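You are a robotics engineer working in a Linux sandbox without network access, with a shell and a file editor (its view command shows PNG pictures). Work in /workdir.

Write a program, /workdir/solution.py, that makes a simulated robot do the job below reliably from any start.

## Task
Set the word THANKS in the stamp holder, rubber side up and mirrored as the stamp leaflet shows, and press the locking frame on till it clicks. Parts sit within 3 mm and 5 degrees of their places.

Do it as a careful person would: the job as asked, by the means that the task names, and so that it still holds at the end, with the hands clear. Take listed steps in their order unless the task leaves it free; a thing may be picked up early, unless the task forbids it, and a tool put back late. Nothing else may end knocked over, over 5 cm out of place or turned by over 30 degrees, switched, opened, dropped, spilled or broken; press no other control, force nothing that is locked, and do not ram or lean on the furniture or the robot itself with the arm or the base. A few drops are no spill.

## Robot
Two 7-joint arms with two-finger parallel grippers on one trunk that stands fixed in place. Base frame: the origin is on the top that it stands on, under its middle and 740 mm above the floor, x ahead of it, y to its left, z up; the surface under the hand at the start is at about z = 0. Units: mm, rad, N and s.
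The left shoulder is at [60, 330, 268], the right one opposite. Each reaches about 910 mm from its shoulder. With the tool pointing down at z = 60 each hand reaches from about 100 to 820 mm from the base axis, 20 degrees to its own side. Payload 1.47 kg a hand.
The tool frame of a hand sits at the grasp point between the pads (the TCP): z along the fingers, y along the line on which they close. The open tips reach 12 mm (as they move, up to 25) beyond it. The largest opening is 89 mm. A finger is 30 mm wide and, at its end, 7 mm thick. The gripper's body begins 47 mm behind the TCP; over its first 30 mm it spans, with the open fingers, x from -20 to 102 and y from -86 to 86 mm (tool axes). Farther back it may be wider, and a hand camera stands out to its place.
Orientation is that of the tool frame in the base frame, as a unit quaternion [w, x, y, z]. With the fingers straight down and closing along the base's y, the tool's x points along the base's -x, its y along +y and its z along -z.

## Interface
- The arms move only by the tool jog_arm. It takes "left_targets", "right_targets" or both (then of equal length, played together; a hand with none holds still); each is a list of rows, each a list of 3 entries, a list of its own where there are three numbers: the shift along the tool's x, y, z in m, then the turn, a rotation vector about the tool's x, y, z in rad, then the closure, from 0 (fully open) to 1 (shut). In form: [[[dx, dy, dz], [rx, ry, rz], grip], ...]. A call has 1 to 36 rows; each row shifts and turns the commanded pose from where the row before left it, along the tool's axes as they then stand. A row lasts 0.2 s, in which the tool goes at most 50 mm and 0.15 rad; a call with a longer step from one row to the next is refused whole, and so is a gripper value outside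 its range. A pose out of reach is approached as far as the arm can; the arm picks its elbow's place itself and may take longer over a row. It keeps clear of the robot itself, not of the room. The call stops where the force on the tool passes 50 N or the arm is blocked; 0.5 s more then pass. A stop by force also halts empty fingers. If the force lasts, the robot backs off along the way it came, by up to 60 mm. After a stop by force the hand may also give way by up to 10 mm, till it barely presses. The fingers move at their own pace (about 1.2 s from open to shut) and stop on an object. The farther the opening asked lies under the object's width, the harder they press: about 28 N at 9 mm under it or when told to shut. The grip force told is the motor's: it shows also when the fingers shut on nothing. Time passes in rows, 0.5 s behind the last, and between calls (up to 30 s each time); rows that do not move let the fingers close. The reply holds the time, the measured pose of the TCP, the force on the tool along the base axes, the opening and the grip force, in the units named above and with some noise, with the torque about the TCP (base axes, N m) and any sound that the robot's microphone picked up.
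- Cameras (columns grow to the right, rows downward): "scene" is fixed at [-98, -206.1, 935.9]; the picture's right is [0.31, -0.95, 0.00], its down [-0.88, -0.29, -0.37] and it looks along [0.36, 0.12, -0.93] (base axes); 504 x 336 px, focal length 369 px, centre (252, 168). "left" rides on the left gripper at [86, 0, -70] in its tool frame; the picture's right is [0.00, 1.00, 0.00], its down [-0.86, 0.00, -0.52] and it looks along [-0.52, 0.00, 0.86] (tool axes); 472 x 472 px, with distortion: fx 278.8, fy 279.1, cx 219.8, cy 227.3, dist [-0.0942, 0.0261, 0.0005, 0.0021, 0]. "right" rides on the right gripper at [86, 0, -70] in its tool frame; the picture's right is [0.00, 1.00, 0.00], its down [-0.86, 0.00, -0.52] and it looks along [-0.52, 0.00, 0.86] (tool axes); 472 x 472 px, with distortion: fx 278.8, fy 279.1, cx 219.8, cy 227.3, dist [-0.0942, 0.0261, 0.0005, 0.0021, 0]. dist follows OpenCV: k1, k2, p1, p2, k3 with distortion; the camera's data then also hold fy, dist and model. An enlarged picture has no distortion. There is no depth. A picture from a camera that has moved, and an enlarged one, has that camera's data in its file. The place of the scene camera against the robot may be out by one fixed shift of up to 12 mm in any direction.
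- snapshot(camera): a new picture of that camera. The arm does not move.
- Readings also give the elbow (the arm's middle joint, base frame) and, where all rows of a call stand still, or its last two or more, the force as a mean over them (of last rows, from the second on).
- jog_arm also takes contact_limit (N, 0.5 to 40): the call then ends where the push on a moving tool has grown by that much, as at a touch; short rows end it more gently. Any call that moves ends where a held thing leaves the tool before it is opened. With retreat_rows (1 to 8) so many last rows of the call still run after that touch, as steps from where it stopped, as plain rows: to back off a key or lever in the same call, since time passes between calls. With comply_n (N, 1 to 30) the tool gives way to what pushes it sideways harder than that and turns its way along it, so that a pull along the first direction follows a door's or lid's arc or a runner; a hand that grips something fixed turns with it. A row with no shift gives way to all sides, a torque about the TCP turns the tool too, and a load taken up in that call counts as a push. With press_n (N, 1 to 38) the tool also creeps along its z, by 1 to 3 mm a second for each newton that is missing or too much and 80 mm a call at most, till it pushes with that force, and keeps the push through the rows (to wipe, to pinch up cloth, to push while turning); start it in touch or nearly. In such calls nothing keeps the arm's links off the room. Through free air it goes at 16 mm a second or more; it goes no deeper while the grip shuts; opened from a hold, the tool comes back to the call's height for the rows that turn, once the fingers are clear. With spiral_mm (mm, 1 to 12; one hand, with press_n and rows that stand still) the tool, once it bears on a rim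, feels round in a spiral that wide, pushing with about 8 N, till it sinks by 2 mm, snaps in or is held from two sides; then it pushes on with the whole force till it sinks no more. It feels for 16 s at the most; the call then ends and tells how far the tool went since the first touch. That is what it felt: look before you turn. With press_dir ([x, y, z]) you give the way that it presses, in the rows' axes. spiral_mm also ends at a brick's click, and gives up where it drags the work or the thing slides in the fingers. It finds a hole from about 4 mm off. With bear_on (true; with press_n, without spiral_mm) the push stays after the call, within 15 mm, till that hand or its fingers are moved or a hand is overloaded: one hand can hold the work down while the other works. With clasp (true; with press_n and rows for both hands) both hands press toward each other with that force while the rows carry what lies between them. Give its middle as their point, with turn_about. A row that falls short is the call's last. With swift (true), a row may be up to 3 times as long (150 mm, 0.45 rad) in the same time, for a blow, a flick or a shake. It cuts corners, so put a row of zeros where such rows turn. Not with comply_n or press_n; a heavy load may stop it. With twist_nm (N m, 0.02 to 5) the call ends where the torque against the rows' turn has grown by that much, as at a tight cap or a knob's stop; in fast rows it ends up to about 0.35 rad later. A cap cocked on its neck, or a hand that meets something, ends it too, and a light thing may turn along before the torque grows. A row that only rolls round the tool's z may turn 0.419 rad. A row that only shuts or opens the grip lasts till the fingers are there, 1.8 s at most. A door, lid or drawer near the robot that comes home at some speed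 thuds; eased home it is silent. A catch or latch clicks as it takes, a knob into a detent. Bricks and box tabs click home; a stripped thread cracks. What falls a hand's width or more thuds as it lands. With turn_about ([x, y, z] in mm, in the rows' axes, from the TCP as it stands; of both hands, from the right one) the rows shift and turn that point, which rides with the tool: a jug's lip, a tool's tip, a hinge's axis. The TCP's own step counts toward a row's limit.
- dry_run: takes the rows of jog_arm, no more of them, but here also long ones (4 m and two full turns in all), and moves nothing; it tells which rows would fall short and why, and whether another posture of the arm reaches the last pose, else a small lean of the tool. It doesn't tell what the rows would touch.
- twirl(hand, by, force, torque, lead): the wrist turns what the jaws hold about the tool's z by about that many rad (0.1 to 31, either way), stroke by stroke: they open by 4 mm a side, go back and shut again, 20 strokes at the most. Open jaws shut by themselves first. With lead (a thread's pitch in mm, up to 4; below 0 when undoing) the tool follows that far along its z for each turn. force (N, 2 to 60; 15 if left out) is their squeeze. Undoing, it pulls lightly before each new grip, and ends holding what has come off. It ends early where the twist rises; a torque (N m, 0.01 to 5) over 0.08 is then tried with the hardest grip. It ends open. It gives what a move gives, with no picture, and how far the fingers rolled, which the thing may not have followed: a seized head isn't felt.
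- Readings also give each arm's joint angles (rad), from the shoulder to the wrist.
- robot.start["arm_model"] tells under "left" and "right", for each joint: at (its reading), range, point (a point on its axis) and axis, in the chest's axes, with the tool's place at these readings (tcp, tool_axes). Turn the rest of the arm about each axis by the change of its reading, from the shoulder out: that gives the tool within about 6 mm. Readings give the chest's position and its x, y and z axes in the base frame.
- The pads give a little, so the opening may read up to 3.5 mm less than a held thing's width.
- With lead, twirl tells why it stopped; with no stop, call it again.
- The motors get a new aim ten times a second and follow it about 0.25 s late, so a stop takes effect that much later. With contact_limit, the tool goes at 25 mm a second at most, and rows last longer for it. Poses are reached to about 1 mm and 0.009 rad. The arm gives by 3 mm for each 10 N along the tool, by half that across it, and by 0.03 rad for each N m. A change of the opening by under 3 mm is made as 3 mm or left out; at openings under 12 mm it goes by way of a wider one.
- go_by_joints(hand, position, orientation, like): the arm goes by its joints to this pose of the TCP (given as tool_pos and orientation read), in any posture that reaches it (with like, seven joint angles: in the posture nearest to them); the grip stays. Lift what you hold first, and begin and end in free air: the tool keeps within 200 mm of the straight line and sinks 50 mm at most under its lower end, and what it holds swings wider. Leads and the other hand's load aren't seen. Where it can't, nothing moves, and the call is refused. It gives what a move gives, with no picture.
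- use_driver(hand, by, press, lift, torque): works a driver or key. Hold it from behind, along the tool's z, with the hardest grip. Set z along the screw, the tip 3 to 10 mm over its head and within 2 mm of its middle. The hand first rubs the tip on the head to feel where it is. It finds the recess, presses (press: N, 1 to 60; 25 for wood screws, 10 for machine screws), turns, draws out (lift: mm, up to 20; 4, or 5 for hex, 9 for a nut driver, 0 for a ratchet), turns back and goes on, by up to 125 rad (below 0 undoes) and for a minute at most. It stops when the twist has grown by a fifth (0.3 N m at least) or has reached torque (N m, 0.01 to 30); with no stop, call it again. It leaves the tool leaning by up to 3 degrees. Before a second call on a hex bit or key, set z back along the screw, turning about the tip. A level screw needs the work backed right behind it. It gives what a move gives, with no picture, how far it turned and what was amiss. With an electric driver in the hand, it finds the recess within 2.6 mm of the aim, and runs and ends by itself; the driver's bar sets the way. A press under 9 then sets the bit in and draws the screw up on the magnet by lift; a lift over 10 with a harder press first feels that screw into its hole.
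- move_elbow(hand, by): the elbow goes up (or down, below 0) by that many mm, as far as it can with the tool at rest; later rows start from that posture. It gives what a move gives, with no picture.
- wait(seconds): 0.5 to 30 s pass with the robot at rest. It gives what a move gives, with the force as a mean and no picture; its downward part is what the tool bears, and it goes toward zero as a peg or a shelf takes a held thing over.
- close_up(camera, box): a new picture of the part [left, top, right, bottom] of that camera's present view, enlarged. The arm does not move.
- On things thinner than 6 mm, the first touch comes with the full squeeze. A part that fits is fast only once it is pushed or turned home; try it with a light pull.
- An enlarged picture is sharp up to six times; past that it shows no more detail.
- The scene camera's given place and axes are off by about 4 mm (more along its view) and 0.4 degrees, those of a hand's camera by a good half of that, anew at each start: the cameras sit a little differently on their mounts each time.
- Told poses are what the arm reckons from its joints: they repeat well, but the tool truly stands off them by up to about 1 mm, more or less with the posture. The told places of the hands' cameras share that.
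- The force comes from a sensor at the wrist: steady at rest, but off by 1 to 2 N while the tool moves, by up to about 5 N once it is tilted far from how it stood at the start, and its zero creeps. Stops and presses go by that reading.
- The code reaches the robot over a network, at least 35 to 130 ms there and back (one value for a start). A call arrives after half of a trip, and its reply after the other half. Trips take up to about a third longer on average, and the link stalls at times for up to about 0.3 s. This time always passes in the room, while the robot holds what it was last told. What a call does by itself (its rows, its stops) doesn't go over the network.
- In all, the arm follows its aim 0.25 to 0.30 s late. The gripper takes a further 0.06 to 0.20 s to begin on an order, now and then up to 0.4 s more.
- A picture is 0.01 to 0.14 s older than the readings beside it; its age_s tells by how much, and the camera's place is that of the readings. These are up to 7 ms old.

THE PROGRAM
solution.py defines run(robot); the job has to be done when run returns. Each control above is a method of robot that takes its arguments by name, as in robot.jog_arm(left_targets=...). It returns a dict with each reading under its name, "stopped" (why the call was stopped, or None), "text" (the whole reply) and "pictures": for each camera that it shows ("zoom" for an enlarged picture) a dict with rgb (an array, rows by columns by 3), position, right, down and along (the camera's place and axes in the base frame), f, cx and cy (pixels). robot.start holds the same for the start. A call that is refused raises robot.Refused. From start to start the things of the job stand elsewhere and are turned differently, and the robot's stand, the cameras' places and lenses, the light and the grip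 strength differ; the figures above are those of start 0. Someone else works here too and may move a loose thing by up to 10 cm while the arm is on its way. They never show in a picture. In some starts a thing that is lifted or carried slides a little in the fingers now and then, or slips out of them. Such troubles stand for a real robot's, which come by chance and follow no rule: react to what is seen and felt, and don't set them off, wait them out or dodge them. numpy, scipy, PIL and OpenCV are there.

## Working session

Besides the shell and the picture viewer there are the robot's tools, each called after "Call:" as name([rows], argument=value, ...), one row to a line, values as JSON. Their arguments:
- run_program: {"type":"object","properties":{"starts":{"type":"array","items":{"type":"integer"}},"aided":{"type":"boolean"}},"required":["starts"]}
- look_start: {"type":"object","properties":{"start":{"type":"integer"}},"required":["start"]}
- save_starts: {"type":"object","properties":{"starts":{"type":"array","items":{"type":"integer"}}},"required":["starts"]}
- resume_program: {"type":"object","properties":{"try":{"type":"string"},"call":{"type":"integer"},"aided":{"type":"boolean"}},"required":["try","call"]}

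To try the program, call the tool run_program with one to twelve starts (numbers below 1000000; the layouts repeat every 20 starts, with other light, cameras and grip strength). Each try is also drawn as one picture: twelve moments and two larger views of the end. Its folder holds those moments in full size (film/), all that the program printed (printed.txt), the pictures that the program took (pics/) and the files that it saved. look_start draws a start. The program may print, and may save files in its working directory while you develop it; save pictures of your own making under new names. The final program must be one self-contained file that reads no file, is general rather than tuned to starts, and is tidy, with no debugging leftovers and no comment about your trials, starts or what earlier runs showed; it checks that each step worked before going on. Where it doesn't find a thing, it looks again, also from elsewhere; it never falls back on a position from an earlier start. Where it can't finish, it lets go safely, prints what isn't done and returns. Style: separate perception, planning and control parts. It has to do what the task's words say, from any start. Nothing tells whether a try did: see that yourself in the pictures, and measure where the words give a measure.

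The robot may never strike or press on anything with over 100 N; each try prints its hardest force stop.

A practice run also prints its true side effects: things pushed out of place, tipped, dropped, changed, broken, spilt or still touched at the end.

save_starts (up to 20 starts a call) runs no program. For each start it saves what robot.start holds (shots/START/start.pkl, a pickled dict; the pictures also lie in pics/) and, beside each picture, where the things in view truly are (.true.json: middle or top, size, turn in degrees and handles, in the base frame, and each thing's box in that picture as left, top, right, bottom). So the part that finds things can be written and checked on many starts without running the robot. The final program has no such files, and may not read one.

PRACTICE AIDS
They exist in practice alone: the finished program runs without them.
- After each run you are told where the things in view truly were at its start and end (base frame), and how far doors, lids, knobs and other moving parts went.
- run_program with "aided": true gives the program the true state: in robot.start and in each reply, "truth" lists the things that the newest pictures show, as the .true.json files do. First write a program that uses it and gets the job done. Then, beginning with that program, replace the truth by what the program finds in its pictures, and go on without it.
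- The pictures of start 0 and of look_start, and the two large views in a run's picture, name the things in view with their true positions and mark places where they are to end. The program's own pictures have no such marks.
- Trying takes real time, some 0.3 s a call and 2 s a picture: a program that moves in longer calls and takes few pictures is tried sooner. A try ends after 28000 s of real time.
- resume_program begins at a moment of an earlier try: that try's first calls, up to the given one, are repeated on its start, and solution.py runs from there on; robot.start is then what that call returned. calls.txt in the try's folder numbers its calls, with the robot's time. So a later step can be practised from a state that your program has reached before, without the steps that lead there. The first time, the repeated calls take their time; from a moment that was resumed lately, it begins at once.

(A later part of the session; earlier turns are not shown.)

```bash
cd /workdir/dev; sed -n 421,640p src/p5_plan.py; cat src/p6_control.py
```

```text
            return cost + min(AWKWARD_PLACE, *(self.pose_cost(WORKER, at @ tool, 34, relief) for tool in retakes))

        return (at for at in cheapest_first(options, extra_cost) if not self.is_ruled_out(grasp.hand, at @ grasp.tool))

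    def frame_grasps(self, frame, due):
        """Purposes and grasps for the frame, from those that finish it to those that only get it further."""
        if lies_flat(frame) and frame[2, 2] < 0:
            yield 'flip', self.grasps_for_frame(HELPER, frame)
            yield 'flip', self.grasps_for_frame(WORKER, frame)
        else:
            yield 'insert' if due and lies_flat(frame) else 'lay', self.grasps_for_frame(WORKER, frame)
        yield 'drag', self.hooks_for_frame(frame)

    def grasps_for_frame(self, hand, frame):
        """Grasps across the frame's long sides, at best with the camera toward the end that goes over the last letter."""
        top, width = inverse(frame) @ face_up(frame), 2 * FRAME_HALF[1]
        spin = 0 if frame[:3, 0] @ self.scene.holder[:3, 0] < 0 else np.pi
        options = [(0.4 * abs(along) + tight + 20 * turned + 6 * short,
                    Grasp(hand, top @ pose(tool_axes(spin + turned), (along, 0, FRAME_TAB + short + finger_reach(width))),
                          width, width + spare))
                   for along in range(-48, 49, 12) for spare, tight in SPARE_OPENINGS
                   for turned in (0, np.pi) for short in (0.3, 2.2)]
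        if abs(frame[2, 1]) < np.sin(20 * DEG):
            yield from self.best_grasps(options, frame, self.relief([FRAME]))

    def hooks_for_frame(self, frame):
        """Places for shut fingertips in the frame's window, from where they can drag it away from what it touches."""
        top, relief = face_up(frame), self.relief([FRAME])
        roll = np.arctan2(top[2, 1], top[2, 2])
        axes = top[:3, :3] @ turn(X * (np.clip(roll, -STEEPEST_HOOK, STEEPEST_HOOK) - roll))
        for depth, along, spin in itertools.product((6.5, 4, 2.5), (0, 12, -12), (0, np.pi)):
            tips = apply(top, (along, 0, FRAME_HEIGHT - depth))
            tool = pose(axes @ tool_axes(spin), tips + axes[:, 2] * finger_reach(0))
            if not self.is_ruled_out(WORKER, tool) and np.isfinite(self.pose_cost(WORKER, shifted(tool, Z), 0, relief)):
                yield Grasp(WORKER, inverse(frame) @ tool, 0, 0)

    def drag(self, frame, tool):
        """Poses for a tool hooked into the frame that draw it flat, a short way toward the side with more room."""
        middle, yaw = apply(frame, FRAME_MIDDLE), heading(frame[:3, 0])
        ends = [shifted(flat_frame(middle, yaw, frame[2, 2] < 0), turn(Z * yaw) @ (0, side * 30, 0)) for side in (-1, 1)]
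        rails = BOARD.solids(self.scene.board)[1:]

        def room(end):
            points = apply(end, FRAME_SKIN)
            return min(box.distance(points).min() for box in self.scene.solids([FRAME, BOARD]) + rails)

        end = max(ends, key=room)
        aside = unit((end[:3, 3] - middle) * (1, 1, 0))
        downhill = frame[:3, 1] * np.sign(frame[:3, 1] @ aside)
        tips = apply(face_up(end), ((inverse(frame) @ tool)[0, 3], 0, FRAME_HEIGHT - (6.5 if end[2, 2] > 0 else 4)))
        slid = shifted(tool, 12 * unit(aside + downhill))
        upright = pose(tool_axes(lean_and_azimuth(tool[:3, :3])[1]), tips + Z * finger_reach(0))
        return line(tool, slid, 4) + line(slid, upright, 4)

    def frame_places(self, former, over):
        """Places on the mat where the frame can lie free, face up or turned over.

        The best ones are near its former pose and leave room for the fingers around the pegs that are lying.
        """
        scene = self.scene
        relief, skin = self.relief([FRAME]), Box((-92, -45, MAT_TOP + 8), (92, 45, MAT_TOP + 8.1)).skin(6)
        yaw = heading(scene.holder[:3, 0]) + np.pi * (former[:3, 0] @ scene.holder[:3, 0] < 0)
        spots = [apply(scene.board, (x, y, 0)) for x in range(-105, 106, 15) for y in range(-90, 91, 10)]
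        lying = np.reshape([middle_of(peg) for peg in scene.loose.values() if not stands(peg)], (-1, 3))

        def cost(spot):
            gaps = Box((-FRAME_HALF[0], -FRAME_HALF[1], 0), (*FRAME_HALF, 50), level_pose(*spot[:2], 0, yaw)).distance(lying)
            return np.linalg.norm(spot - former[:3, 3]) + 10 * np.maximum(0, 60 - gaps).sum()

        for spot in sorted(spots, key=cost):
            if relief.clear(apply(level_pose(*spot[:2], 0, yaw), skin), 0):
                yield flat_frame(spot, yaw, over)
                yield flat_frame(spot, yaw + np.pi, over)

    def meeting(self, giver, frame_in_tool):
        """The poses of two hands that face each other in the air, the second one about to take the frame from the first."""
        across = -np.sign(self.models[giver].shoulder[1]) * Y
        giving = pose(np.stack([Z, np.cross(across, Z), across], 1), MEETING_PLACE - 25 * across)
        middle = apply(frame_in_tool, FRAME_MIDDLE)
        aside = 48 * (1 if middle[0] > 0 else -1)
        return giving, giving @ pose(turn(X * np.pi), (aside, middle[1], middle[2] + finger_reach(2 * FRAME_HALF[1]) - 6))

    def router(self, hand, opening, load):
        return Router(self.models[hand], self.relief(slimmed=12), opening, load)

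    def neighbours(self, letter):
        """The loose parts that may keep the fingers from a peg, the nearest first."""
        scene, gaps = self.scene, {}
        middle = middle_of(scene.loose[letter])
        for other, at in scene.loose.items():
            if other != letter and (distance := np.linalg.norm(middle_of(at) - middle)) < 170:
                gaps[other] = distance
        if scene.frame is not None and next(self.frame_places(scene.frame, False), None) is not None:
            if (distance := min(box.distance(middle) for box in FRAME.solids(scene.frame))) < 45:
                gaps[FRAME] = distance + 15
        return sorted(gaps, key=gaps.get)


@dataclass(eq=False)
class Stop:
    """A pose on an arm's way, with the posture there; the arm gets to it by its joints or else in a straight line."""
    pose: np.ndarray
    joints: np.ndarray
    by_joints: bool = False


class Router:
    """Finds ways through the air for a hand with what it holds, but none with a leg like one that the robot declined."""

    # Places in free air by which an arm may go, with y counted toward its own side.
    HUBS = ((260, -40, 200), (250, 140, 220), (250, 260, 330), (270, 420, 230), (170, 560, 300))
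    TABLE_MIDDLE = np.array([270.0, 0.0, 0.0])
    OVER_ALL_PARTS, NEAR_OTHER_ARM = 210.0, 280.0

    def __init__(self, model, relief, opening, load):
        self.model, self.relief = model, relief
        self.points, self.loaded = np.vstack([model.skin(round(opening))[0], load]), len(load) > 0
        self.declined = []

    def hand_has_room(self, tool):
        return self.relief.clear(apply(tool, self.points), -1)

    def has_room(self, joints):
        return self.hand_has_room(self.model.forward(joints)[0]) and self.relief.clear(self.model.limbs(joints), 0)

    def is_new(self, stops):
        return all(np.abs(np.subtract((start.joints, end.joints), leg)).max() > 0.2
                   for start, end in zip(stops, stops[1:]) for leg in self.declined)

    def can_swing(self, start, end):
        count = 2 + int(np.abs(end.joints - start.joints).max() / 0.04)
        return self.is_new([start, end]) and all(map(self.has_room, np.linspace(start.joints, end.joints, count)))

    def swing_cost(self, start, end):
        """A hand that holds something had better roll while it points down."""
        turns = np.abs(end.joints - start.joints)
        lean = sum(angle_between(stop.pose[:3, 2], -Z) for stop in (start, end))
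        return 0.5 + turns.max() + self.loaded * lean * turns[6]

    def ramps(self, at, posture_at, leaving):
        """Ways from a pose straight up, and perhaps on toward the table's middle, to where the arm has room to swing.

        Each comes with its cost. A hand may leave a place where it has too little room, but not arrive there.
        """
        other_shoulder = self.model.shoulder * (1, -1, 1)
        for height in sorted({max(at[2, 3], height) for height in CARRY_HEIGHTS}):
            top = Stop(lifted_to(at, height), posture_at(lifted_to(at, height)))
            if top.joints is None or not (leaving or np.isfinite(self.model.strain(top.joints))):
                continue
            cramped = not self.has_room(top.joints)
            if cramped and not (leaving and height >= self.OVER_ALL_PARTS):
                continue
            inward = (self.TABLE_MIDDLE - top.pose[:3, 3]) * (1, 1, 0)
            ramps = [] if cramped else [[top]]
            for end in (shifted(top.pose, share * inward) for share in (0.5, 1.0)):
                joints = self.model.solve(end, top.joints, top.joints[2])
                if (np.isfinite(self.model.strain(joints)) and self.has_room(joints)
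                        and (cramped or all(map(self.hand_has_room, line(top.pose, end, 12))))):
                    ramps.append([top, Stop(end, joints)])
            for ramp in ramps:
                near = np.linalg.norm((ramp[-1].pose[:3, 3] - other_shoulder)[:2]) < self.NEAR_OTHER_ARM
                yield 0.005 * (height + gap(top.pose, ramp[-1].pose)[0]) + 0.5 * len(ramp) + 3 * near, ramp

    def hubs(self, rolls):
        outward = np.sign(self.model.shoulder[1])
        postures = [self.model.posture(pose(tool_axes(-outward), (x, outward * y, z))) for x, y, z in self.HUBS]
        rolled = [np.r_[joints[:6], roll] for joints in postures for roll in rolls]
        return [Stop(self.model.forward(joints)[0], joints, True) for joints in rolled if self.has_room(joints)]

    def route(self, tool, joints, goal):
        """The shortest way from where the arm is to a pose over a goal, as a list of stops; or None."""
        model, here = self.model, Stop(tool, joints)
        self.relief.wall = min(self.relief.wall, model.limbs(joints)[:, 1].min() - 10)  # an elbow may leave from where it is
        starts = [(cost, [here, *ramp]) for cost, ramp in self.ramps(tool, lambda at: model.solve(at, joints, joints[2]), True)]
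        ends = [(cost, [Stop(ramp[-1].pose, ramp[-1].joints, True), *ramp[-2::-1]])
                for cost, ramp in self.ramps(goal, model.posture, False)]
        if not ends:
            return None
        onward = [(0.0, [hub]) for hub in self.hubs((joints[6], ends[0][1][0].joints[6]))]
        onward += [(cost, stops) for cost, stops in ends if self.is_new(stops)]
        order, reached = itertools.count(), set()
        heap = sorted((cost, next(order), [], stops) for cost, stops in starts if self.is_new(stops))
        while heap:
            cost, _, before, stops = heapq.heappop(heap)
            if stops[-1] in reached or before and not self.can_swing(before[-1], stops[0]):
                continue
            if any(stops is end for _, end in ends):
                return before + stops
            reached.add(stops[-1])
            for extra, following in onward:
                total = cost + self.swing_cost(stops[-1], following[0]) + extra
                heapq.heappush(heap, (total, next(order), before + stops, following))
        return None

    def legs(self, route, count):
        """For each leg of a route, poses that the tool passes; no more than so many in all."""
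        turns = [np.abs(end.joints - start.joints).max() * end.by_joints for start, end in zip(route, route[1:])]
        step = max(0.2, sum(turns) / (count - len(turns)))
        return [[self.model.forward(joints)[0] for joints in np.linspace(start.joints, end.joints, 2 + int(angle / step))[1:-1]]
                + [end.pose] for start, end, angle in zip(route, route[1:], turns)]


ROW_SHIFT, ROW_TURN = 36.0, 0.125


def line(start, end, step=ROW_SHIFT):
    """Poses from a start to an end, in steps that fit a row each."""
    distance, angle = gap(start, end)
    count = int(np.ceil(max(distance / step, angle / ROW_TURN) - 1e-6))
    return [blend(start, end, (index + 1) / count) for index in range(count)]


def lifted_to(at, height):
    return shifted(at, Z * max(0.0, height - at[2, 3]))


# ======================================================================================
# Control
# ======================================================================================

class Mishap(Exception):
    """A step did not work out; the job takes stock and tries again."""


class Refusal(Mishap):
    """The robot would not carry out a call."""


class Link:
    """The robot, with its latest readings."""

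    def __init__(self, robot):
        self.robot = robot
        self.readings = dict(robot.start)
        self.clicks = 0

    def call(self, control, **arguments):
        try:
            reply = getattr(self.robot, control)(**arguments)
        except self.robot.Refused as refusal:
            raise Refusal(f'{control} was refused: {refusal}') from refusal
        self.readings.update(reply)
        self.clicks += bool(re.search(r'heard:.*(snap|click)', reply.get('text', '')))
        return reply


class Arm:
    """One arm with its gripper."""

    ROWS_PER_CALL = 36
    WIDEST_TURN = 40 * DEG  # larger turns are made by the joints, so that the wrist is not wound up

    def __init__(self, link, side):
        self.link, self.side = link, side
        self.closure = 0.0

    def reading(self, name):
        return self.link.readings[f'{self.side}_{name}']

    @property
    def tool(self):
        w, x, y, z = self.reading('orientation')
        return pose(Rotation.from_quat((x, y, z, w)).as_matrix(), self.reading('tool_pos'))

    @property
    def opening(self):
        return self.reading('opening')

    @property
    def joints(self):
        return np.array(self.reading('joint angles'))

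    def rows(self, poses):
        """Rows that lead through poses; each makes up for the rounding of the one before."""
        at, rows = self.tool, []
        for target in poses:
            step = inverse(at) @ target
            shift, spin = np.round(step[:3, 3], 1), np.round(turn_vector(step), 4)
            at = at @ pose(turn(spin), shift)
            rows.append([(shift / 1000).tolist(), spin.tolist(), self.closure])
        return rows

    def jog(self, rows, **options):
        reply = self.link.call('jog_arm', **{f'{self.side}_targets': rows}, **options)
        note('  jog', self.side[0], len(rows), options, self.tool[:3, 3], 'q', self.joints, 'F', self.reading('ft_force'), 'op', self.opening, reply['stopped'], extras(reply))  # DEV
        return reply

    def follow(self, poses, **options):
        """Go through poses; returns why the arm stopped on the way, or None."""
        if poses and gap(self.tool, poses[-1])[1] > self.WIDEST_TURN:
            raise Mishap(f'the {self.side} wrist would have to turn too far')
        rows = self.rows(poses)
        for first in range(0, len(rows), self.ROWS_PER_CALL):
            if stopped := self.jog(rows[first:first + self.ROWS_PER_CALL], **options)['stopped']:
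                return stopped
        return None

    def move(self, target, step=ROW_SHIFT, **options):
        return self.follow(line(self.tool, target, step), **options)

    def travel(self, target):
        """Move through free air, unless the tool is as good as there."""
        if not is_near(self.tool, target, 3, 1.5) and (stopped := self.move(target)):
            raise Mishap(f'the {self.side} arm was stopped on its way: {stopped}')

    def rise(self, height):
        """Go straight up; a stop because something has left the fingers doesn't end that."""
        target = shifted(self.tool, Z * height)
        if 'left the tool' in (self.move(target, 25) or ''):
            self.move(target, 25)

    def swing(self, target, joints):
        """Go by the joints to a pose, in the posture nearest to the given one; False if the robot declines."""
        x, y, z, w = Rotation.from_matrix(target[:3, :3]).as_quat().tolist()
        try:
            reply = self.link.call('go_by_joints', hand=self.side, position=target[:3, 3].tolist(),
                                   orientation=[w, x, y, z], like=joints.tolist())
        except Refusal as refusal:
            note('  declined', refusal)  # DEV
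            return False
        note('  swing', self.side[0], self.tool[:3, 3], 'q', self.joints, self.joints - joints, reply['stopped'], extras(reply))  # DEV
        if reply['stopped']:
            raise Mishap(f'the {self.side} arm was stopped on its way: {reply["stopped"]}')
        return True

    def dry_run(self, poses):
        return self.link.call('dry_run', **{f'{self.side}_targets': self.rows(poses)})['text']

    def reaches(self, poses):
        """Whether the arm can go straight through these poses from its present posture."""
        text = self.dry_run(poses)
        if 'fall short' in text: note('  dry', text[:260])  # DEV
        return 'fall short' not in text

    def first_blocked(self, poses):
        """The index of the first of some poses on the way to which the arm would meet the robot itself; or None."""
        found = re.search(r'row (\d+): the arm would meet', self.dry_run(poses))
        return found and int(found[1]) - 1

    def has_posture_for(self, target):
        text = self.dry_run([target])
        return 'fall short' not in text or 'another posture' in text

    def set_opening(self, opening):
        self.closure = round(float(np.clip(1 - opening / WIDEST, 0, 1)), 3)
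        self.jog(self.rows([self.tool]))

    def rest(self):
        self.link.call('wait', seconds=0.5)


class Camera:
    """A hand's camera, with the corrections found for its mount and its colours."""

    SMALLEST_BOX = 72

    def __init__(self, arm, picture):
        self.arm = arm
        self.mount = inverse(arm.tool) @ View(picture).told
        self.focus = np.array([picture['f'], picture.get('fy', picture['f'])])
        self.centre = np.array([picture['cx'], picture['cy']])
        self.distortion = np.array(picture.get('dist', np.zeros(5)), float)
        self.size = picture['rgb'].shape[0]
        self.mount_fix, self.balance = None, np.ones(3)

    def tool_for(self, position, along, right):
        """The tool's pose with the camera at a position, looking along a direction."""
        along = unit(np.asarray(along, float))
        down = unit(np.cross(along, right))
        return pose(np.stack([np.cross(down, along), down, along], 1), position) @ inverse(self.mount)

    def tool_facing(self, point, axes, height):
        """The tool's pose with these axes from which a point shows clear of the fingers, so far below the camera."""
        ray = axes @ self.mount[:3, :3] @ (0, -0.25, 1)
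        return pose(axes, point + ray * height / ray[2] - axes @ self.mount[:3, 3])

    def look(self, point=None, half=0.0):
        """A view of all that the camera sees, or enlarged to so many mm around a point."""
        box = [0, 0, self.size, self.size]
        if point is not None:
            local = apply(inverse(self.arm.tool @ self.mount), point)
            flat = np.clip(local[:2] / max(local[2], 1.0), -1.2, 1.2)
            radius = flat @ flat
            middle = self.centre + self.focus * flat * (1 + self.distortion[0] * radius + self.distortion[1] * radius ** 2)
            reach = int(np.clip(half * self.focus[0] / max(local[2], 1.0), self.SMALLEST_BOX / 2, self.size / 2))
            middle = np.clip(middle.astype(int), reach, self.size - reach)
            box = [*(middle - reach).tolist(), *(middle + reach).tolist()]
        picture = self.arm.link.call('close_up', camera=self.arm.side, box=box)['pictures']['zoom']
        fingers = [finger.placed(self.arm.tool, 0.8) for finger in finger_boxes(self.arm.opening)]
        return View(picture, np.eye(4) if self.mount_fix is None else self.mount_fix, self.balance, fingers)
```

```bash
cd /workdir/dev; sed -n 1,400p src/p7_job.py
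```

```text
# ======================================================================================
# The job
# ======================================================================================

class Hand:
    """An arm, its camera and what it holds."""

    def __init__(self, link, side):
        self.side = side
        self.arm = Arm(link, side)
        self.camera = Camera(self.arm, link.readings['pictures'][side])
        chest = pose(np.transpose(link.readings['chest axes']), link.readings['chest position'])
        self.model = ArmModel(link.readings['arm_model'][side], chest, self.camera.mount)
        self.outward = np.sign(self.model.shoulder[1])
        self.parked = False
        self.holding = self.purpose = self.taken_from = self.part_in_tool = self.part_in_camera = None

    @property
    def shape(self):
        return FRAME if self.holding is FRAME else PEG

    @property
    def part(self):
        return self.arm.tool @ self.part_in_tool

    def tool_for(self, part):
        return part @ inverse(self.part_in_tool)

    def grip(self, name, part, purpose):
        """Take note that the fingers have shut on a part in a pose."""
        self.holding, self.purpose, self.taken_from = name, purpose, part
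        self.part_in_tool, self.part_in_camera = squared(inverse(self.arm.tool) @ part), None

    def load(self):
        """Points on what the hand holds, in the tool's frame."""
        boxes = [] if self.holding is None else self.shape.solids(self.part_in_tool)
        return np.vstack([np.zeros((0, 3))] + [box.skin(8) for box in boxes])

    def feel(self):
        """Notice if the fingers have lost what they held."""
        self.arm.rest()
        if self.arm.opening < 12:
            self.holding = None


class Job:
    # The camera's place, the point that it looks at, and by how many degrees it is turned about the vertical.
    VIEWPOINTS = [((185, -70, 470), (385, -10, 0), 0), ((200, 60, 400), (350, 140, 0), 0), ((200, -200, 400), (385, -240, 0), 0),
                  ((280, 170, 300), (370, 300, 0), 0), ((190, 0, 360), (140, 0, 0), -60)]
    SIDES = [((125, 31), (125, 15), (100, 10)), ((40, 0), (25, 12)), ((-45, 10), (-30, 0)), ((-130, 15), (-110, 5))]
    PARKING = {WORKER: pose(tool_axes(120 * DEG), (330, -450, 250)), HELPER: pose(tool_axes(0), (-110, 660, 330))}
    DITHER = [(0, 0), (0, 0), (0.5, 0), (-0.5, 0), (0, 0.5), (0, -0.5)]
    HOVER = 55.0
    STEPS_PER_PART, MISHAPS_IN_A_ROW = 50, 8

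    def __init__(self, robot):
        self.link = Link(robot)
        self.hands = {side: Hand(self.link, side) for side in (WORKER, HELPER)}
        self.worker = self.hands[WORKER]
        self.scene = Scene()
        self.planner = Planner(self.scene, {side: hand.model for side, hand in self.hands.items()})
        self.moved_aside, self.mishaps = set(), 0
        self.word_checked = self.locked = False

    # ---- Moving about

    def park(self, hand):
        if not hand.parked and not self.go(hand, self.PARKING[hand.side]):
            raise Mishap(f'the {hand.side} arm found no way to its parking place')
        hand.parked = True

    def go(self, hand, goal, then=()):
        """Go up, across and down to a pose from which further ones are in reach; False if there is no such way."""
        arm = hand.arm
        if np.isinf(hand.model.strain(hand.model.posture(goal))) or not all(map(arm.has_posture_for, [*then, goal])):
            return False
        router = self.planner.router(hand.side, arm.opening, hand.load())
        while len(router.declined) < 10 and (route := router.route(arm.tool, arm.joints, goal)):
            leg = self.drive(hand, route, router.legs(route, arm.ROWS_PER_CALL))
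            if leg is not None:
                note('  leg declined', leg, [(s.by_joints, s.pose[:3, 3].round()) for s in route])  # DEV
                router.declined.append((route[leg].joints, route[leg + 1].joints))
            elif arm.reaches([goal, *then]):
                arm.travel(goal)
                return True
            else:
                break
        note('no route', hand.side, goal[:3, 3], arm.joints); dump('route', vars(self.scene), hand.side, arm.tool, arm.joints, goal, arm.opening, hand.load())  # DEV
        return False

    def drive(self, hand, route, legs):
        """Take a route if a dry run finds it clear; returns the index of the leg that the robot will not take, or None."""
        arm = hand.arm
        blocked = arm.first_blocked([at for leg in legs for at in leg])
        if blocked is not None:
            return [index for index, leg in enumerate(legs) for _ in leg][blocked]
        hand.parked = False
        for index, stop in enumerate(route[1:]):
            if not stop.by_joints:
                arm.travel(stop.pose)
            elif not arm.swing(stop.pose, stop.joints):
                return index
        return None

    def bring_in(self, hand):
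        """Make room for a hand, and get its camera ready."""
        for other in self.hands.values():
            if other is not hand:
                self.park(other)
        if hand.camera.mount_fix is None and self.scene.holder is not None:
            self.calibrate(hand)

    def back_off(self):
        """Draw both hands back from the shelf, and raise the elbows."""
        for hand in self.hands.values():
            arm = hand.arm
            goal = lifted_to(shifted(arm.tool, X * min(0.0, 290 - arm.tool[0, 3])), 290)
            joints = hand.model.posture(goal)
            if joints is None or not arm.swing(goal, joints):
                arm.travel(goal)

    # ---- Looking

    def viewpoints(self):
        """Take the working hand from one viewpoint over the table to the next; with each mishap they shift a little."""
        hand = self.worker
        self.bring_in(hand)
        if hand.holding is None:
            hand.arm.set_opening(WIDEST)
        shift = min(8 * self.mishaps, 30) * turn(Z * 2.4 * self.mishaps) @ X
        for position, point, spin in self.VIEWPOINTS:
            if self.go(hand, hand.camera.tool_for(position + shift, np.subtract(point, position), turn(Z * spin * DEG) @ Y)):
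                hand.arm.rest()
                yield hand.camera

    def survey(self):
        """Look anew for all that is not in a hand, from as many viewpoints as it takes."""
        scene = self.scene
        held = {hand.holding for hand in self.hands.values()}
        missing = {BOARD, LEAFLET, HOLDER, FRAME, *WORD} - scene.seated - held
        if self.worker.camera.mount_fix is not None and scene.leaflet is not None:
            missing -= {BOARD, LEAFLET}
        sightings = {}
        for camera in self.viewpoints():
            missing -= self.find_furniture(camera, missing)
            if missing & {BOARD, LEAFLET, HOLDER}:
                continue
            if camera.mount_fix is None:
                self.calibrate(self.worker)
                scene.leaflet = None
                return self.survey()
            for letter, fit in self.find_pegs(camera, missing):
                if fit.support > sightings.get(letter, 0.0):
                    sightings[letter], scene.loose[letter] = fit.support, fit.pose
            missing -= {letter for letter, support in sightings.items() if support > SURE_PEG}
            note('survey', {k: middle_of(v).round() for k, v in scene.loose.items()}, scene.holder[:3, 3], len(missing))  # DEV
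            if not missing:
                break
        for letter in missing & set(scene.loose) - set(sightings):
            del scene.loose[letter]
        if missing & {BOARD, LEAFLET, HOLDER}:
            raise Mishap('the board, the leaflet or the holder was not found')
        if FRAME in missing:
            self.seek_frame()

    def circle(self, hand, point, height):
        """Take a hand's camera to four sides of a point, one after the other."""
        hand.arm.set_opening(WIDEST)
        ahead = heading(point - hand.model.shoulder)
        for side in self.SIDES:
            turns = (tool_axes(ahead - hand.outward * azimuth * DEG, tilt * DEG) for azimuth, tilt in side)
            if any(self.go(hand, hand.camera.tool_facing(point, axes, height)) for axes in turns):
                hand.arm.rest()
                yield hand.camera

    def seek_frame(self):
        """Look from all sides for a frame that does not lie face up on the mat."""
        scene = self.scene
        scene.frame = None
        for along in (0, 180, -180) if self.worker.holding is None else ():
            centre = apply(scene.board, (along, 20, MAT_TOP))
            views = [camera.look() for camera in self.circle(self.worker, centre, 260)]
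            dump('fallen', [pack(view) for view in views], centre, vars(scene), self.link.readings.get('truth'))  # DEV
            if len(views) > 1 and (fit := find_fallen_frame(views, centre, scene)):
                scene.frame = fit.pose
                return

    def find_furniture(self, camera, wanted):
        """Look for the larger ones of the wanted things, and return those found."""
        scene, view, found = self.scene, camera.look(), set()
        if BOARD in wanted:
            if (board := find_board(view, (280, 0))) is None:
                return found
            scene.board = board
            camera.balance = camera.balance * white_balance(view, board)
            found.add(BOARD)
        if LEAFLET in wanted and (leaflet := find_leaflet(view, scene.board)) is not None:
            scene.leaflet = leaflet
            found.add(LEAFLET)
        if HOLDER in wanted:
            for guess in (scene.holder, find_bar(view, holder_pattern(scene.seated), HOLDER_HEIGHT, scene.board)):
                if guess is not None and self.refit_holder([camera.look(guess[:3, 3], 110)], guess, freedom=ROUGHLY_LEVEL):
                    found.add(HOLDER)
                    break
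        if FRAME in wanted:
            for guess in (scene.frame, find_bar(view, PATTERNS[FRAME], FRAME_HEIGHT, scene.board)):
                if guess is not None and self.refit_frame([camera.look(guess[:3, 3], 110)], guess, 0.8):
                    found.add(FRAME)
                    break
        return found

    def refit_holder(self, views, guess, blockers=(), freedom=NEAR_LEVEL):
        """Fit the holder near a guess, by its own edges or else by the heads of the full row; False if it is not there."""
        scene = self.scene
        guess = on_mat(guess)
        pegs = [box for letter in scene.seated for box in PEG.solids(guess @ seat(letter), 1.5)]
        options = [(HOLDER, [*blockers, *pegs, *scene.blockers([HOLDER, BOARD, *scene.seated])], 0.78, 60)]
        if len(scene.seated) == len(WORD):
            options.append((ROW, blockers, 0.62, 200))
        for shape, hiding, least_support, least_count in options:
            fit = track(views, shape, guess, hiding, freedom, least_support + 0.14)
            for view in views[:1 + (shape is ROW)]: snap(view, [(shape, fit.pose)], hiding)  # DEV
            note('holder', shape is ROW, fit.pose[:3, 3], turn_vector(fit.pose) / DEG, round(fit.support, 2), fit.count)  # DEV
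            if fit.support > least_support and fit.count > least_count:
                scene.holder = fit.pose
                return True
        return False

    def refit_frame(self, views, guess, least_support):
        """Fit the frame near a guess; False if it is not there."""
        scene, blockers = self.scene, self.scene.blockers([FRAME, BOARD])
        fit = track(views, FRAME, guess, blockers, ROUGHLY_LEVEL if lies_flat(guess) else ANY_WAY, least_support + 0.1)
        snap(views[0], [(FRAME, fit.pose)], blockers); note('frame', apply(fit.pose, FRAME_MIDDLE), fit.pose[:3, 2], round(fit.support, 2), fit.count, round(scene.frame_gap(fit.pose), 1))  # DEV
        if fit.support > least_support and fit.count > 200 and abs(scene.frame_gap(fit.pose)) < 3.5:
            scene.frame = fit.pose
        return scene.frame is fit.pose

    def find_pegs(self, camera, wanted):
        """Look for the wanted pegs; gives a letter with a fit for each sighting, till there is a sure one."""
        scene = self.scene
        letters = [letter for letter in WORD if letter in wanted]
        tiles = [camera.look((x, y, 0), 135) for x in (130, 370) for y in (-300, -100, 100, 300) if letters]
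        for tile in tiles:
            tile.blockers += LEAFLET.solids(scene.leaflet)

        def on_table(points):
            return (points[:, 0] > 0) & (points[:, 0] < 560) & (np.abs(points[:, 1]) < 460)

        def unlikeliness(spot):
            """Wood looks much like some of the paints, so spots on the holder come last."""
            return HOLDER.solids(scene.holder)[0].distance(spot[1]) < 4, -spot[0]

        for letter in letters:
            spots = [spot for tile in tiles for spot in paint_spots(tile, letter, 22, on_table)]
            tried = []
            for _, point in sorted(spots, key=unlikeliness):
                if len(tried) < 12 and all(np.linalg.norm(point - other) > 20 for other in tried):
                    tried.append(point)
                    view = camera.look(point, 48)
                    dump('peg', pack(view), letter, point, vars(scene))  # DEV
                    if fit := find_peg(view, letter, point, scene):
                        yield letter, fit
                        if fit.support > SURE_PEG:
                            break

    def calibrate(self, hand):
        """Find how a hand's camera truly sits on its mount, by looking at the holder from four sides."""
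        scene, camera, views, fits = self.scene, hand.camera, [], []
        top = apply(scene.holder, (0, 0, HOLDER_HEIGHT))
        for _ in self.circle(hand, top, 200):
            view = camera.look(top, 100)
            view.blockers += scene.blockers([HOLDER, BOARD])
            fit = track([view], HOLDER, scene.holder, freedom=ROUGHLY_LEVEL)
            note('calib', fit.pose[:3, 3], fit.support)  # DEV
            if fit.support > 0.7:
                views.append(view)
                fits.append(fit)
        if len(views) < 3:
            raise Mishap(f'the {hand.side} camera did not see the holder from enough sides')
        camera.mount_fix, holder = solve_mount(views, fits)
        note('mount', camera.mount_fix[:3, 3], turn_vector(camera.mount_fix) / DEG, holder[:3, 3])  # DEV
        scene.holder = on_mat(holder)
        camera.balance = camera.balance * white_balance(camera.look(), scene.board)

    # ---- Taking and setting down

    def hover(self, grasps, part):
        """Bring a hand over the first of some grasps that the arm can reach, and return that grasp."""
        for grasp in itertools.islice(grasps, 200):
            hand, tool = self.hands[grasp.hand], part @ grasp.tool
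            self.bring_in(hand)
            above = shifted(tool, Z * self.HOVER)
            if abs(hand.arm.opening - grasp.opening) > 3:
                hand.arm.set_opening(grasp.opening)
            near = is_near(hand.arm.tool, above, 25, 20)
            if near and hand.arm.reaches([above, tool]) and not hand.arm.move(above) or self.go(hand, above, then=[tool]):
                hand.arm.rest()
                return grasp
            note('  out of reach', grasp.hand, tool[:3, 3], tool[:3, 2])  # DEV
            self.planner.rule_out(grasp.hand, tool, 5, 3)
        return None

    def hover_for(self, choices, part):
        """Of (purpose, grasps) pairs, the first purpose for which a hand gets over the part, with that grasp."""
        return next(((purpose, grasp) for purpose, grasps in choices if (grasp := self.hover(grasps, part))), (None, None))

    def take(self, name, grasp, part, purpose):
        """Come down on a part from above, grip it and lift it."""
        hand, tool = self.hands[grasp.hand], part @ grasp.tool
        arm = hand.arm
        arm.travel(shifted(tool, Z * 42))
        if arm.move(tool, 5, contact_limit=5):
            self.planner.rule_out(grasp.hand, tool, 12, 9)
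            raise Mishap('the fingers met something on their way down')
        arm.set_opening(0)
        if not -4.5 < arm.opening - grasp.width < 3.5:
            shut_to = arm.opening
            arm.set_opening(max(grasp.opening, shut_to + 8))
            raise Mishap(f'the fingers shut to {shut_to} mm')
        hand.grip(name, part, purpose)
        if name is FRAME:
            self.scene.frame = None
        else:
            del self.scene.loose[name]
        arm.rise(self.HOVER)
        self.check_hold(hand)

    def check_hold(self, hand):
        """See how the held part lies in the fingers now; returns the views taken of it."""
        hand.feel()
        if hand.holding is None:
            raise Mishap('the part slipped out of the fingers')
        tool, blockers = hand.arm.tool, self.scene.blockers([BOARD])
        if hand.holding is FRAME:
            shape, toward_camera = FRAME, np.sign(hand.part_in_tool[0, 0])
            views = [hand.camera.look(apply(hand.part, (toward_camera * x, 0, FRAME_HEIGHT)), 42) for x in (55, -20)]
        else:
            shape, blockers = LETTERED[hand.holding], blockers + finger_shade(tool, hand.arm.opening)
            views = [hand.camera.look(middle_of(hand.part), 30)]
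        expected = hand.part if hand.part_in_camera is None else views[0].pose @ hand.part_in_camera
        fit = find_held(views, shape, tool, inverse(tool) @ expected, blockers)
        if shape is not FRAME and turned_round(views[0], hand.holding, fit.pose):
            fit = find_held(views, shape, tool, inverse(tool) @ fit.pose @ HALF_TURN, blockers)
        for view in views: snap(view, [(shape, fit.pose)], blockers)  # DEV
        dump('held', [pack(v) for v in views], 'F' if hand.holding is FRAME else hand.holding, tool, inverse(tool) @ expected, vars(self.scene), fit.pose)  # DEV
        note('held', apply(inverse(tool), fit.pose[:3, 3]) - apply(inverse(tool), expected[:3, 3]), turn_vector(inverse(tool) @ fit.pose @ inverse(expected) @ tool) / DEG, round(fit.support, 2), fit.count)  # DEV
        if fit.support < 0.55:
            hand.purpose = 'drop'
            raise Mishap('the held part does not lie in the fingers as it should')
        hand.part_in_tool, hand.part_in_camera = inverse(tool) @ fit.pose, inverse(views[0].pose) @ fit.pose
        return views

    def let_go(self, hand):
        hand.arm.set_opening(hand.arm.opening + 10)
        hand.holding = None
        hand.arm.rise(self.HOVER)
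        hand.arm.rest()

    def lower_and_let_go(self, hand, tool):
        """Bring the tool straight down toward a pose till the held part touches something, and let go."""
        arm = hand.arm
        arm.travel(shifted(tool, Z * 40))
        if not arm.move(shifted(tool, Z * 6), 5, contact_limit=5):
            arm.move(shifted(tool, -Z * 12), 2, contact_limit=4)
        self.let_go(hand)

    def set_down(self, hand):
        """Put the held part down on a free place: a peg as its grasp was meant for, the frame where it came from."""
        name, arm = hand.holding, hand.arm
        self.bring_in(hand)
        if name is FRAME:
            places = self.planner.frame_places(hand.taken_from, over=hand.part_in_tool[2, 2] > 0)
        else:
            grasp = Grasp(hand.side, inverse(hand.part_in_tool), arm.opening, arm.opening + 10)
            kinds = (False, True) if hand.purpose == 'lay' else (True, False)
            places = itertools.chain.from_iterable(self.planner.places(name, grasp, upright) for upright in kinds)
        for place in itertools.islice(places, 60):
            tool = hand.tool_for(place)
            if self.go(hand, shifted(tool, Z * 45), then=[tool]):
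                break
            self.planner.rule_out(hand.side, tool, 12, 9)
        else:
            raise Mishap('no free place is in reach')
        note('set down', hand.purpose, place[:3, 3])  # DEV
        if hand.purpose != 'drop':
            self.check_hold(hand)
        self.lower_and_let_go(hand, hand.tool_for(place))
        if name is FRAME:
            self.scene.frame = place
        else:
            self.scene.loose[name] = settled(place)
            self.planner.laid_at.append(place)

    # ---- Fitting parts together

    def look_at_holder(self, hand):
        """Measure the held part and the holder in the same pictures."""
        views = self.check_hold(hand)
```

```bash
cd /workdir/dev; sed -n 401,750p src/p7_job.py; cat src/p9_dev.py
```

```text
        if hand.holding is not FRAME:
            views.append(hand.camera.look(apply(self.scene.holder, (0, 0, HOLDER_HEIGHT)), 100))
        if not self.refit_holder(views, self.scene.holder, hand.shape.solids(hand.part, 0.7)):
            raise Mishap('the holder is no longer where it was')

    def line_up(self, hand, goal, corners, tolerance):
        """Bring the held part to a pose as finely as the joints allow: they move in small jumps, so go on till it fits."""
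        arm = hand.arm
        for tries in range(14):
            miss = apply(inverse(goal) @ hand.part, corners) - corners
            lateral = np.abs(miss[:, :2]).max()
            if lateral < tolerance * (1 + 0.1 * tries) and np.abs(miss[:, 2]).max() < 0.9:
                break
            target = blend(arm.tool, hand.tool_for(goal), 0.65 if lateral < 1 else 1.0)
            start = lifted_to(shifted(arm.tool, Z * 1.5), target[2, 3])
            if stopped := arm.follow([start, *line(start, lifted_to(target, start[2, 3])), target]):
                raise Mishap(f'the part was stopped while it was lined up: {stopped}')
            arm.rest()
        note('lined up', tries, miss.mean(0), lateral)  # DEV

    def sink_in(self, hand, seat_now, depth, corners, tolerance):
        """Lower the held part into a seat that it has to enter a depth above; False if it keeps landing on the rim."""
        arm = hand.arm

        def over_rim(height):
            return shifted(seat_now(), Z * (depth + height))

        def height():
            return apply(inverse(seat_now()), hand.part[:3, 3])[2]

        if arm.move(hand.tool_for(over_rim(4)), 5, contact_limit=4):
            arm.rise(6)
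        for dither in self.DITHER:
            self.look_at_holder(hand)
            self.line_up(hand, over_rim(2) @ pose(at=(*dither, 0)), corners, tolerance)
            arm.move(shifted(arm.tool, -Z * (height() + 2)), 2, contact_limit=3.5)
            note('PLUNGE', dither, apply(inverse(seat_now()), hand.part[:3, 3]))  # DEV
            if 3 < height() < depth - 3:
                arm.move(shifted(arm.tool, -Z * (height() + 2)), 2, contact_limit=8)
                note('PUSH', apply(inverse(seat_now()), hand.part[:3, 3]))  # DEV
            if height() < 5:
                return True
            arm.rise(depth + 4 - height())
        return False

    # ---- The steps

    def fetch(self, letter):
        """Pick a letter's peg up; where it or its pocket is hemmed in, pick a neighbour up instead, to move it aside."""
        scene, loose = self.scene, self.scene.loose
        if letter not in loose:
            raise Mishap(f'the {letter} was not found')
        if later := [other for other in WORD[WORD.index(letter):] if other in scene.seated]:
            letter = later[-1]
            scene.seated.remove(letter)
            loose[letter] = scene.holder @ seat(letter)
        if self.take_peg(letter, due=not later):
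            return
        dump('nograsp', vars(self.scene), letter, dict(self.planner.ruled_out))  # DEV
        self.planner.ruled_out.clear()
        for other in self.planner.neighbours(letter):
            if other not in self.moved_aside:
                self.moved_aside.add(other)
                if other is FRAME:
                    return self.fetch_frame(due=False)
                if self.take_peg(other, due=False):
                    return
        raise Mishap(f'no grasp was found for the {letter}')

    def take_peg(self, letter, due):
        """Pick a peg up after a close look; False if there is no grasp for it."""
        scene = self.scene
        for _ in range(4):
            peg = scene.loose[letter]
            purpose, grasp = self.hover_for(self.planner.peg_grasps(letter, due), peg)
            if grasp is None:
                return False
            view = self.hands[grasp.hand].camera.look(middle_of(peg), 40)
            dump('peg', pack(view), letter, middle_of(peg), vars(scene))  # DEV
            fit = find_peg(view, letter, middle_of(peg), scene, peg)
            if fit is None:
                raise Mishap(f'the {letter} is no longer where it was')
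            seen = fit.pose
            if letter in SAME_UPSIDE_DOWN or not stands(seen):
                seen = min((seen, seen @ HALF_TURN), key=lambda at: gap(at, peg)[1])
            scene.loose[letter] = seen
            note('hover', letter, purpose, grasp.hand, 'tip', apply(grasp.tool, (0, 0, 25)), 'tool z', (seen @ grasp.tool)[:3, 2], seen[:3, 3], gap(seen, peg), round(fit.support, 2)); snap(view, [(PEG, seen)])  # DEV
            if is_near(seen, peg, 6, 12) and np.isfinite(self.planner.hand_cost(
                    grasp.hand, seen @ grasp.tool, grasp.opening, self.planner.relief([letter]))):
                self.take(letter, grasp, seen, purpose)
                return True
        raise Mishap(f'the {letter} could not be pinned down')

    def insert_peg(self, hand):
        """Lower the held peg into its pocket, let go of it and see that it sits."""
        letter, scene = hand.holding, self.scene

        def seat_now():
            return self.planner.seated_pose(letter, inverse(hand.part_in_tool))

        if not self.go(hand, hand.tool_for(shifted(seat_now(), Z * 44)), then=[hand.tool_for(seat_now())]):
            hand.purpose = 'stand'
            return
        self.look_at_holder(hand)
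        room = self.planner.room_in_row(letter, inverse(hand.part_in_tool))
        note('room', room, self.planner.foot_seen(inverse(hand.part_in_tool)))  # DEV
        if room < 0.8:
            hand.purpose = 'stand'
            return
        hand.arm.travel(hand.tool_for(shifted(seat_now(), Z * 40)))
        if not self.sink_in(hand, seat_now, POCKET_DEPTH, PEG_CORNERS[:8:2], 0.17):
            hand.purpose = 'stand'
            return
        self.let_go(hand)
        scene.seated.add(letter)
        self.moved_aside.clear()
        self.check_seats([letter])

    def check_seats(self, letters):
        """See from where the hand is that pegs sit in their pockets."""
        scene, camera = self.scene, self.worker.camera
        views = [camera.look(apply(scene.holder, (0, 0, HOLDER_HEIGHT)), 100)]
        views += [camera.look(middle_of(scene.holder @ seat(letter)), 35) for letter in letters]
        if not self.refit_holder(views, scene.holder):
            self.word_checked = False
        astray = {letter for letter, view in zip(letters, views[1:]) if not is_seated(view, letter, scene)}
        if astray:
            dump('seat', pack(views[0]), pack(views[1]), vars(scene), letters[0])  # DEV
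            scene.seated -= astray
            raise Mishap(f'not properly in the holder: {", ".join(sorted(astray))}')

    def check_word(self):
        """Look along the whole row before the frame goes on."""
        hand, scene = self.worker, self.scene
        self.bring_in(hand)
        hand.arm.set_opening(WIDEST)
        top = apply(scene.holder, (0, 0, HOLDER_HEIGHT))
        if not self.go(hand, hand.camera.tool_facing(top, scene.holder[:3, :3] @ tool_axes(np.pi), 200)):
            raise Mishap('there is no way to look at the word')
        hand.arm.rest()
        self.check_seats(WORD)
        self.word_checked = True

    def fetch_frame(self, due):
        """Pick the frame up after a close look; where the fingers have no room for that, drag it clear."""
        scene = self.scene
        if scene.frame is None:
            raise Mishap('the frame was not found')
        if lies_flat(scene.frame) and scene.frame[2, 2] < 0:
            self.bring_in(self.hands[HELPER])
        for _ in range(3):
            frame = scene.frame
            purpose, grasp = self.hover_for(self.planner.frame_grasps(frame, due), frame)
            if grasp is None:
                self.planner.ruled_out.clear()
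                raise Mishap('no grasp was found for the frame')
            note('hover frame', purpose, grasp.hand, grasp.tool[:3, 3], grasp.opening)  # DEV
            if not self.refit_frame([self.hands[grasp.hand].camera.look(frame[:3, 3], 110)], frame, 0.7):
                raise Mishap('the frame is no longer where it was')
            if is_near(scene.frame, frame, 5, 5):
                return self.drag_frame(grasp) if purpose == 'drag' else self.take(FRAME, grasp, scene.frame, purpose)
        raise Mishap('the frame could not be pinned down')

    def drag_frame(self, hook):
        """Put the shut fingertips into the frame's window and draw it aside."""
        arm, frame = self.hands[hook.hand].arm, self.scene.frame
        tool = frame @ hook.tool
        arm.travel(tool @ pose(at=-Z * 28))
        arm.move(tool, 4, contact_limit=4)
        note('HOOK', gap(arm.tool, tool), hook.tool[:3, 3])  # DEV
        if gap(arm.tool, tool)[0] < 3:
            arm.follow(self.planner.drag(frame, tool), contact_limit=8)
        else:
            self.planner.rule_out(hook.hand, tool, 8, 9)
        arm.move(arm.tool @ pose(at=-Z * 30))
        self.word_checked = False
        self.take_stock()

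    def hand_over(self, giver):
        """Turn the frame face up by passing it to the other hand."""
        taker = next(hand for hand in self.hands.values() if hand is not giver)
        back, width = pose(at=-Z * 70), 2 * FRAME_HALF[1]
        giver.purpose = 'lay'
        taker.arm.set_opening(width + 24)
        giving, taking = self.planner.meeting(giver.side, giver.part_in_tool)
        if not (self.go(giver, giving @ back, then=[giving]) and self.go(taker, taking @ back, then=[taking])):
            raise Mishap('the hands found no way to meet')
        giver.arm.travel(giving)
        self.check_hold(giver)
        taking = giver.arm.tool @ inverse(giving) @ self.planner.meeting(giver.side, giver.part_in_tool)[1]
        if not taker.arm.move(taking, 5, contact_limit=5):
            taker.arm.set_opening(0)
        passed = abs(taker.arm.opening - width) < 4
        leaver = giver if passed else taker
        note('PASSED', passed, taker.arm.opening)  # DEV
        if passed:
            taker.grip(FRAME, giver.part, 'lay')
            taker.taken_from, giver.holding = giver.taken_from, None
        leaver.arm.set_opening(width + 24)
        leaver.arm.travel(leaver.arm.tool @ back @ back)
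        taker.arm.travel(taker.arm.tool @ pose(at=-Z * 40))

    def lay_frame_on(self, hand):
        """Lower the held frame around the pegs and let go of it."""
        scene, depth = self.scene, PEG_BODY_TOP - POCKET_DEPTH + 1.5

        def seat_now():
            at = scene.holder @ FRAME_SEAT
            return at if hand.part_in_tool[0, 0] < 0 else at @ HALF_TURN

        hand.purpose = 'lay'
        if not self.go(hand, hand.tool_for(shifted(seat_now(), Z * (depth + 20))), then=[hand.tool_for(seat_now())]):
            return
        self.check_hold(hand)
        hand.arm.travel(hand.tool_for(shifted(seat_now(), Z * (depth + 18))))
        if self.sink_in(hand, seat_now, depth, FRAME_CORNERS, 0.3):
            scene.frame = hand.part
            self.let_go(hand)

    def press_frame(self):
        """Press on both long sides of the frame with the fingertips till it clicks."""
        scene, hand = self.scene, self.worker
        arm, clicks = hand.arm, self.link.clicks

        def pressing():
            return scene.holder @ FRAME_SEAT @ pose(tool_axes(np.pi), (0, 0, FRAME_HEIGHT + finger_reach(PRESS_OPENING)))

        def look():
            arm.rest()
            views = [hand.camera.look(apply(scene.holder, (x, 0, HOLDER_HEIGHT)), 55) for x in (-45, 45)]
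            dump('frameon', [pack(view) for view in views], vars(scene))  # DEV
            if not (self.refit_holder(views, scene.holder)
                    and self.refit_frame(views, scene.holder @ FRAME_SEAT, 0.65) and scene.frame_height() < 6):
                raise Mishap('the frame does not lie around the pegs')
            note('frame height', scene.frame_height())  # DEV

        arm.set_opening(WIDEST)
        above = shifted(pressing(), Z * 70)
        if is_near(arm.tool, above, 70, 30):
            arm.travel(above)
        elif not self.go(hand, above, then=[pressing()]):
            raise Mishap('the frame is out of reach')
        look()
        arm.set_opening(PRESS_OPENING)
        arm.travel(shifted(pressing(), Z * 28))
        arm.move(shifted(pressing(), -Z * 3), 3, contact_limit=4)
        note('TOUCH frame', apply(inverse(pressing()), arm.tool[:3, 3]))  # DEV
        if gap(arm.tool, pressing())[0] > 7:
            raise Mishap('the fingers did not come down on the frame')
        for force in (24, 28, 33, 38):
            arm.jog(arm.rows([arm.tool] * 8), press_n=force)
            note('PRESS', force, apply(inverse(pressing()), arm.tool[:3, 3]), self.link.clicks)  # DEV
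            if self.link.clicks > clicks:
                break
        arm.rise(70)
        arm.set_opening(WIDEST)
        self.locked = self.link.clicks > clicks
        look()
        if not self.locked:
            raise Mishap('the frame did not click')

    # ---- The whole

    def advance(self):
        """Take the next step toward the finished stamp."""
        scene = self.scene
        hand = next((hand for hand in self.hands.values() if hand.holding is not None), None)
        letter = next((letter for letter in WORD if letter not in scene.seated), None)
        if hand and hand.purpose == 'flip':
            self.hand_over(hand)
        elif hand and hand.purpose != 'insert':
            self.set_down(hand)
        elif hand:
            (self.lay_frame_on if hand.holding is FRAME else self.insert_peg)(hand)
        elif letter:
            self.fetch(letter)
        elif not self.word_checked:
            self.check_word()
        elif scene.frame_height() > 6:
            self.fetch_frame(due=True)
        else:
            self.press_frame()

    def lift_hands(self):
        for hand in self.hands.values():
            hand.feel()
            if hand.arm.tool[2, 3] < CARRY_HEIGHTS[0]:
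                hand.arm.rise(CARRY_HEIGHTS[0] - hand.arm.tool[2, 3])

    def take_stock(self):
        """Get clear of the things, and see where they are now."""
        self.lift_hands()
        for hand in self.hands.values():
            if hand.holding is FRAME:
                self.set_down(hand)
        self.survey()

    def work(self):
        """Go on step by step, and take stock after each mishap, till the frame is locked or nothing helps."""
        self.back_off()
        steps = collections.Counter()
        while not self.locked and self.mishaps < self.MISHAPS_IN_A_ROW and steps[len(self.scene.seated)] < self.STEPS_PER_PART:
            try:
                if self.mishaps or not steps:
                    self.take_stock()
                steps[len(self.scene.seated)] += 1
                self.advance()
                self.mishaps = 0
            except Mishap as mishap:
                note('MISHAP', mishap)  # DEV
                print(f'Looking again: {mishap}')
                self.mishaps += 1

    def empty_hands(self):
        """Put down what is still held: on a free place, or else on whatever lies under it."""
        self.lift_hands()
        for hand in self.hands.values():
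            if hand.holding is not None:
                hand.purpose = 'drop'
                try:
                    self.set_down(hand)
                except Mishap:
                    hand.arm.move(shifted(hand.arm.tool, -Z * hand.arm.tool[2, 3]), 5, contact_limit=4)
                    self.let_go(hand)

    def withdraw(self):
        """Take the hands away from the stamp."""
        self.lift_hands()
        for hand in self.hands.values():
            self.park(hand)

    def report(self):
        if unset := [letter for letter in WORD if letter not in self.scene.seated]:
            print(f'Not done: these letters are not set: {", ".join(unset)}.')
        print('The word is set and the frame has clicked on.' if self.locked else 'Not done: the frame has not clicked on.')


def run(robot):
    job = Job(robot)
    for stage in (job.work, job.empty_hands, job.withdraw):
        try:
            stage()
        except Exception as error:  # whatever went wrong, the hands still have to let go and get clear
            import traceback; traceback.print_exc()  # DEV
            print(f'Stopped: {error}')
    job.report()
_log = None  # DEV
def note(*a):  # DEV
    global _log  # DEV
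    if _log is None: _log = open('log.txt', 'w'); np.set_printoptions(precision=2, suppress=True, linewidth=250)  # DEV
    _log.write(' '.join(('%.2f' % x if isinstance(x, float) else str(np.array(x)) if isinstance(x, tuple) else str(x)) for x in a) + '\n'); _log.flush()  # DEV
def extras(r):  # DEV
    return ' / '.join(l for l in r['text'].split('\n') if l and not l.startswith(('left_', 'right_', 'chest', 'clock', 'right joints', 'left joints', 'stopped in row')))[:300]  # DEV
_snaps = 0  # DEV
def snap(view, things, blockers=()):  # DEV
    global _snaps  # DEV
    im = np.clip(view.rgb, 0, 255).astype('u1')[:, :, ::-1].copy()  # DEV
    for shape, at in things:  # DEV
        w = apply(at, shape.edges_seen(apply(inverse(at), view.eye))[0]); w = w[view.shows(w, blockers=blockers)]  # DEV
        for q in view.project(w): cv2.circle(im, (int(q[0] * 16), int(q[1] * 16)), 14, (255, 255, 0), -1, cv2.LINE_AA, 4)  # DEV
    cv2.imwrite('snap%03d.jpg' % _snaps, im); note('  snap', _snaps); _snaps += 1  # DEV
_dumps = 0  # DEV
def dump(name, *things):  # DEV
    global _dumps  # DEV
    import pickle  # DEV
    if _dumps < 200: pickle.dump(things, open('%s%03d.pkl' % (name, _dumps), 'wb'))  # DEV
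    _dumps += 1  # DEV
def pack(view):  # DEV
    return dict(png=cv2.imencode('.png', np.clip(view.rgb + 0.5, 0, 255).astype('u1'))[1], told=view.told, pose=view.pose, f=view.f, centre=view.centre, blockers=[(b.half, b.pose) for b in view.blockers])  # DEV
def unpack(d):  # DEV
    v = View(dict(right=d['told'][:3, 0], down=d['told'][:3, 1], along=d['told'][:3, 2], position=d['told'][:3, 3], f=d['f'], cx=d['centre'][0] + 0.5, cy=d['centre'][1] + 0.5, rgb=cv2.imdecode(d['png'], 1)), blockers=[Box(-h, h, at) for h, at in d['blockers']])  # DEV
    v.pose = d['pose']; return v  # DEV
```

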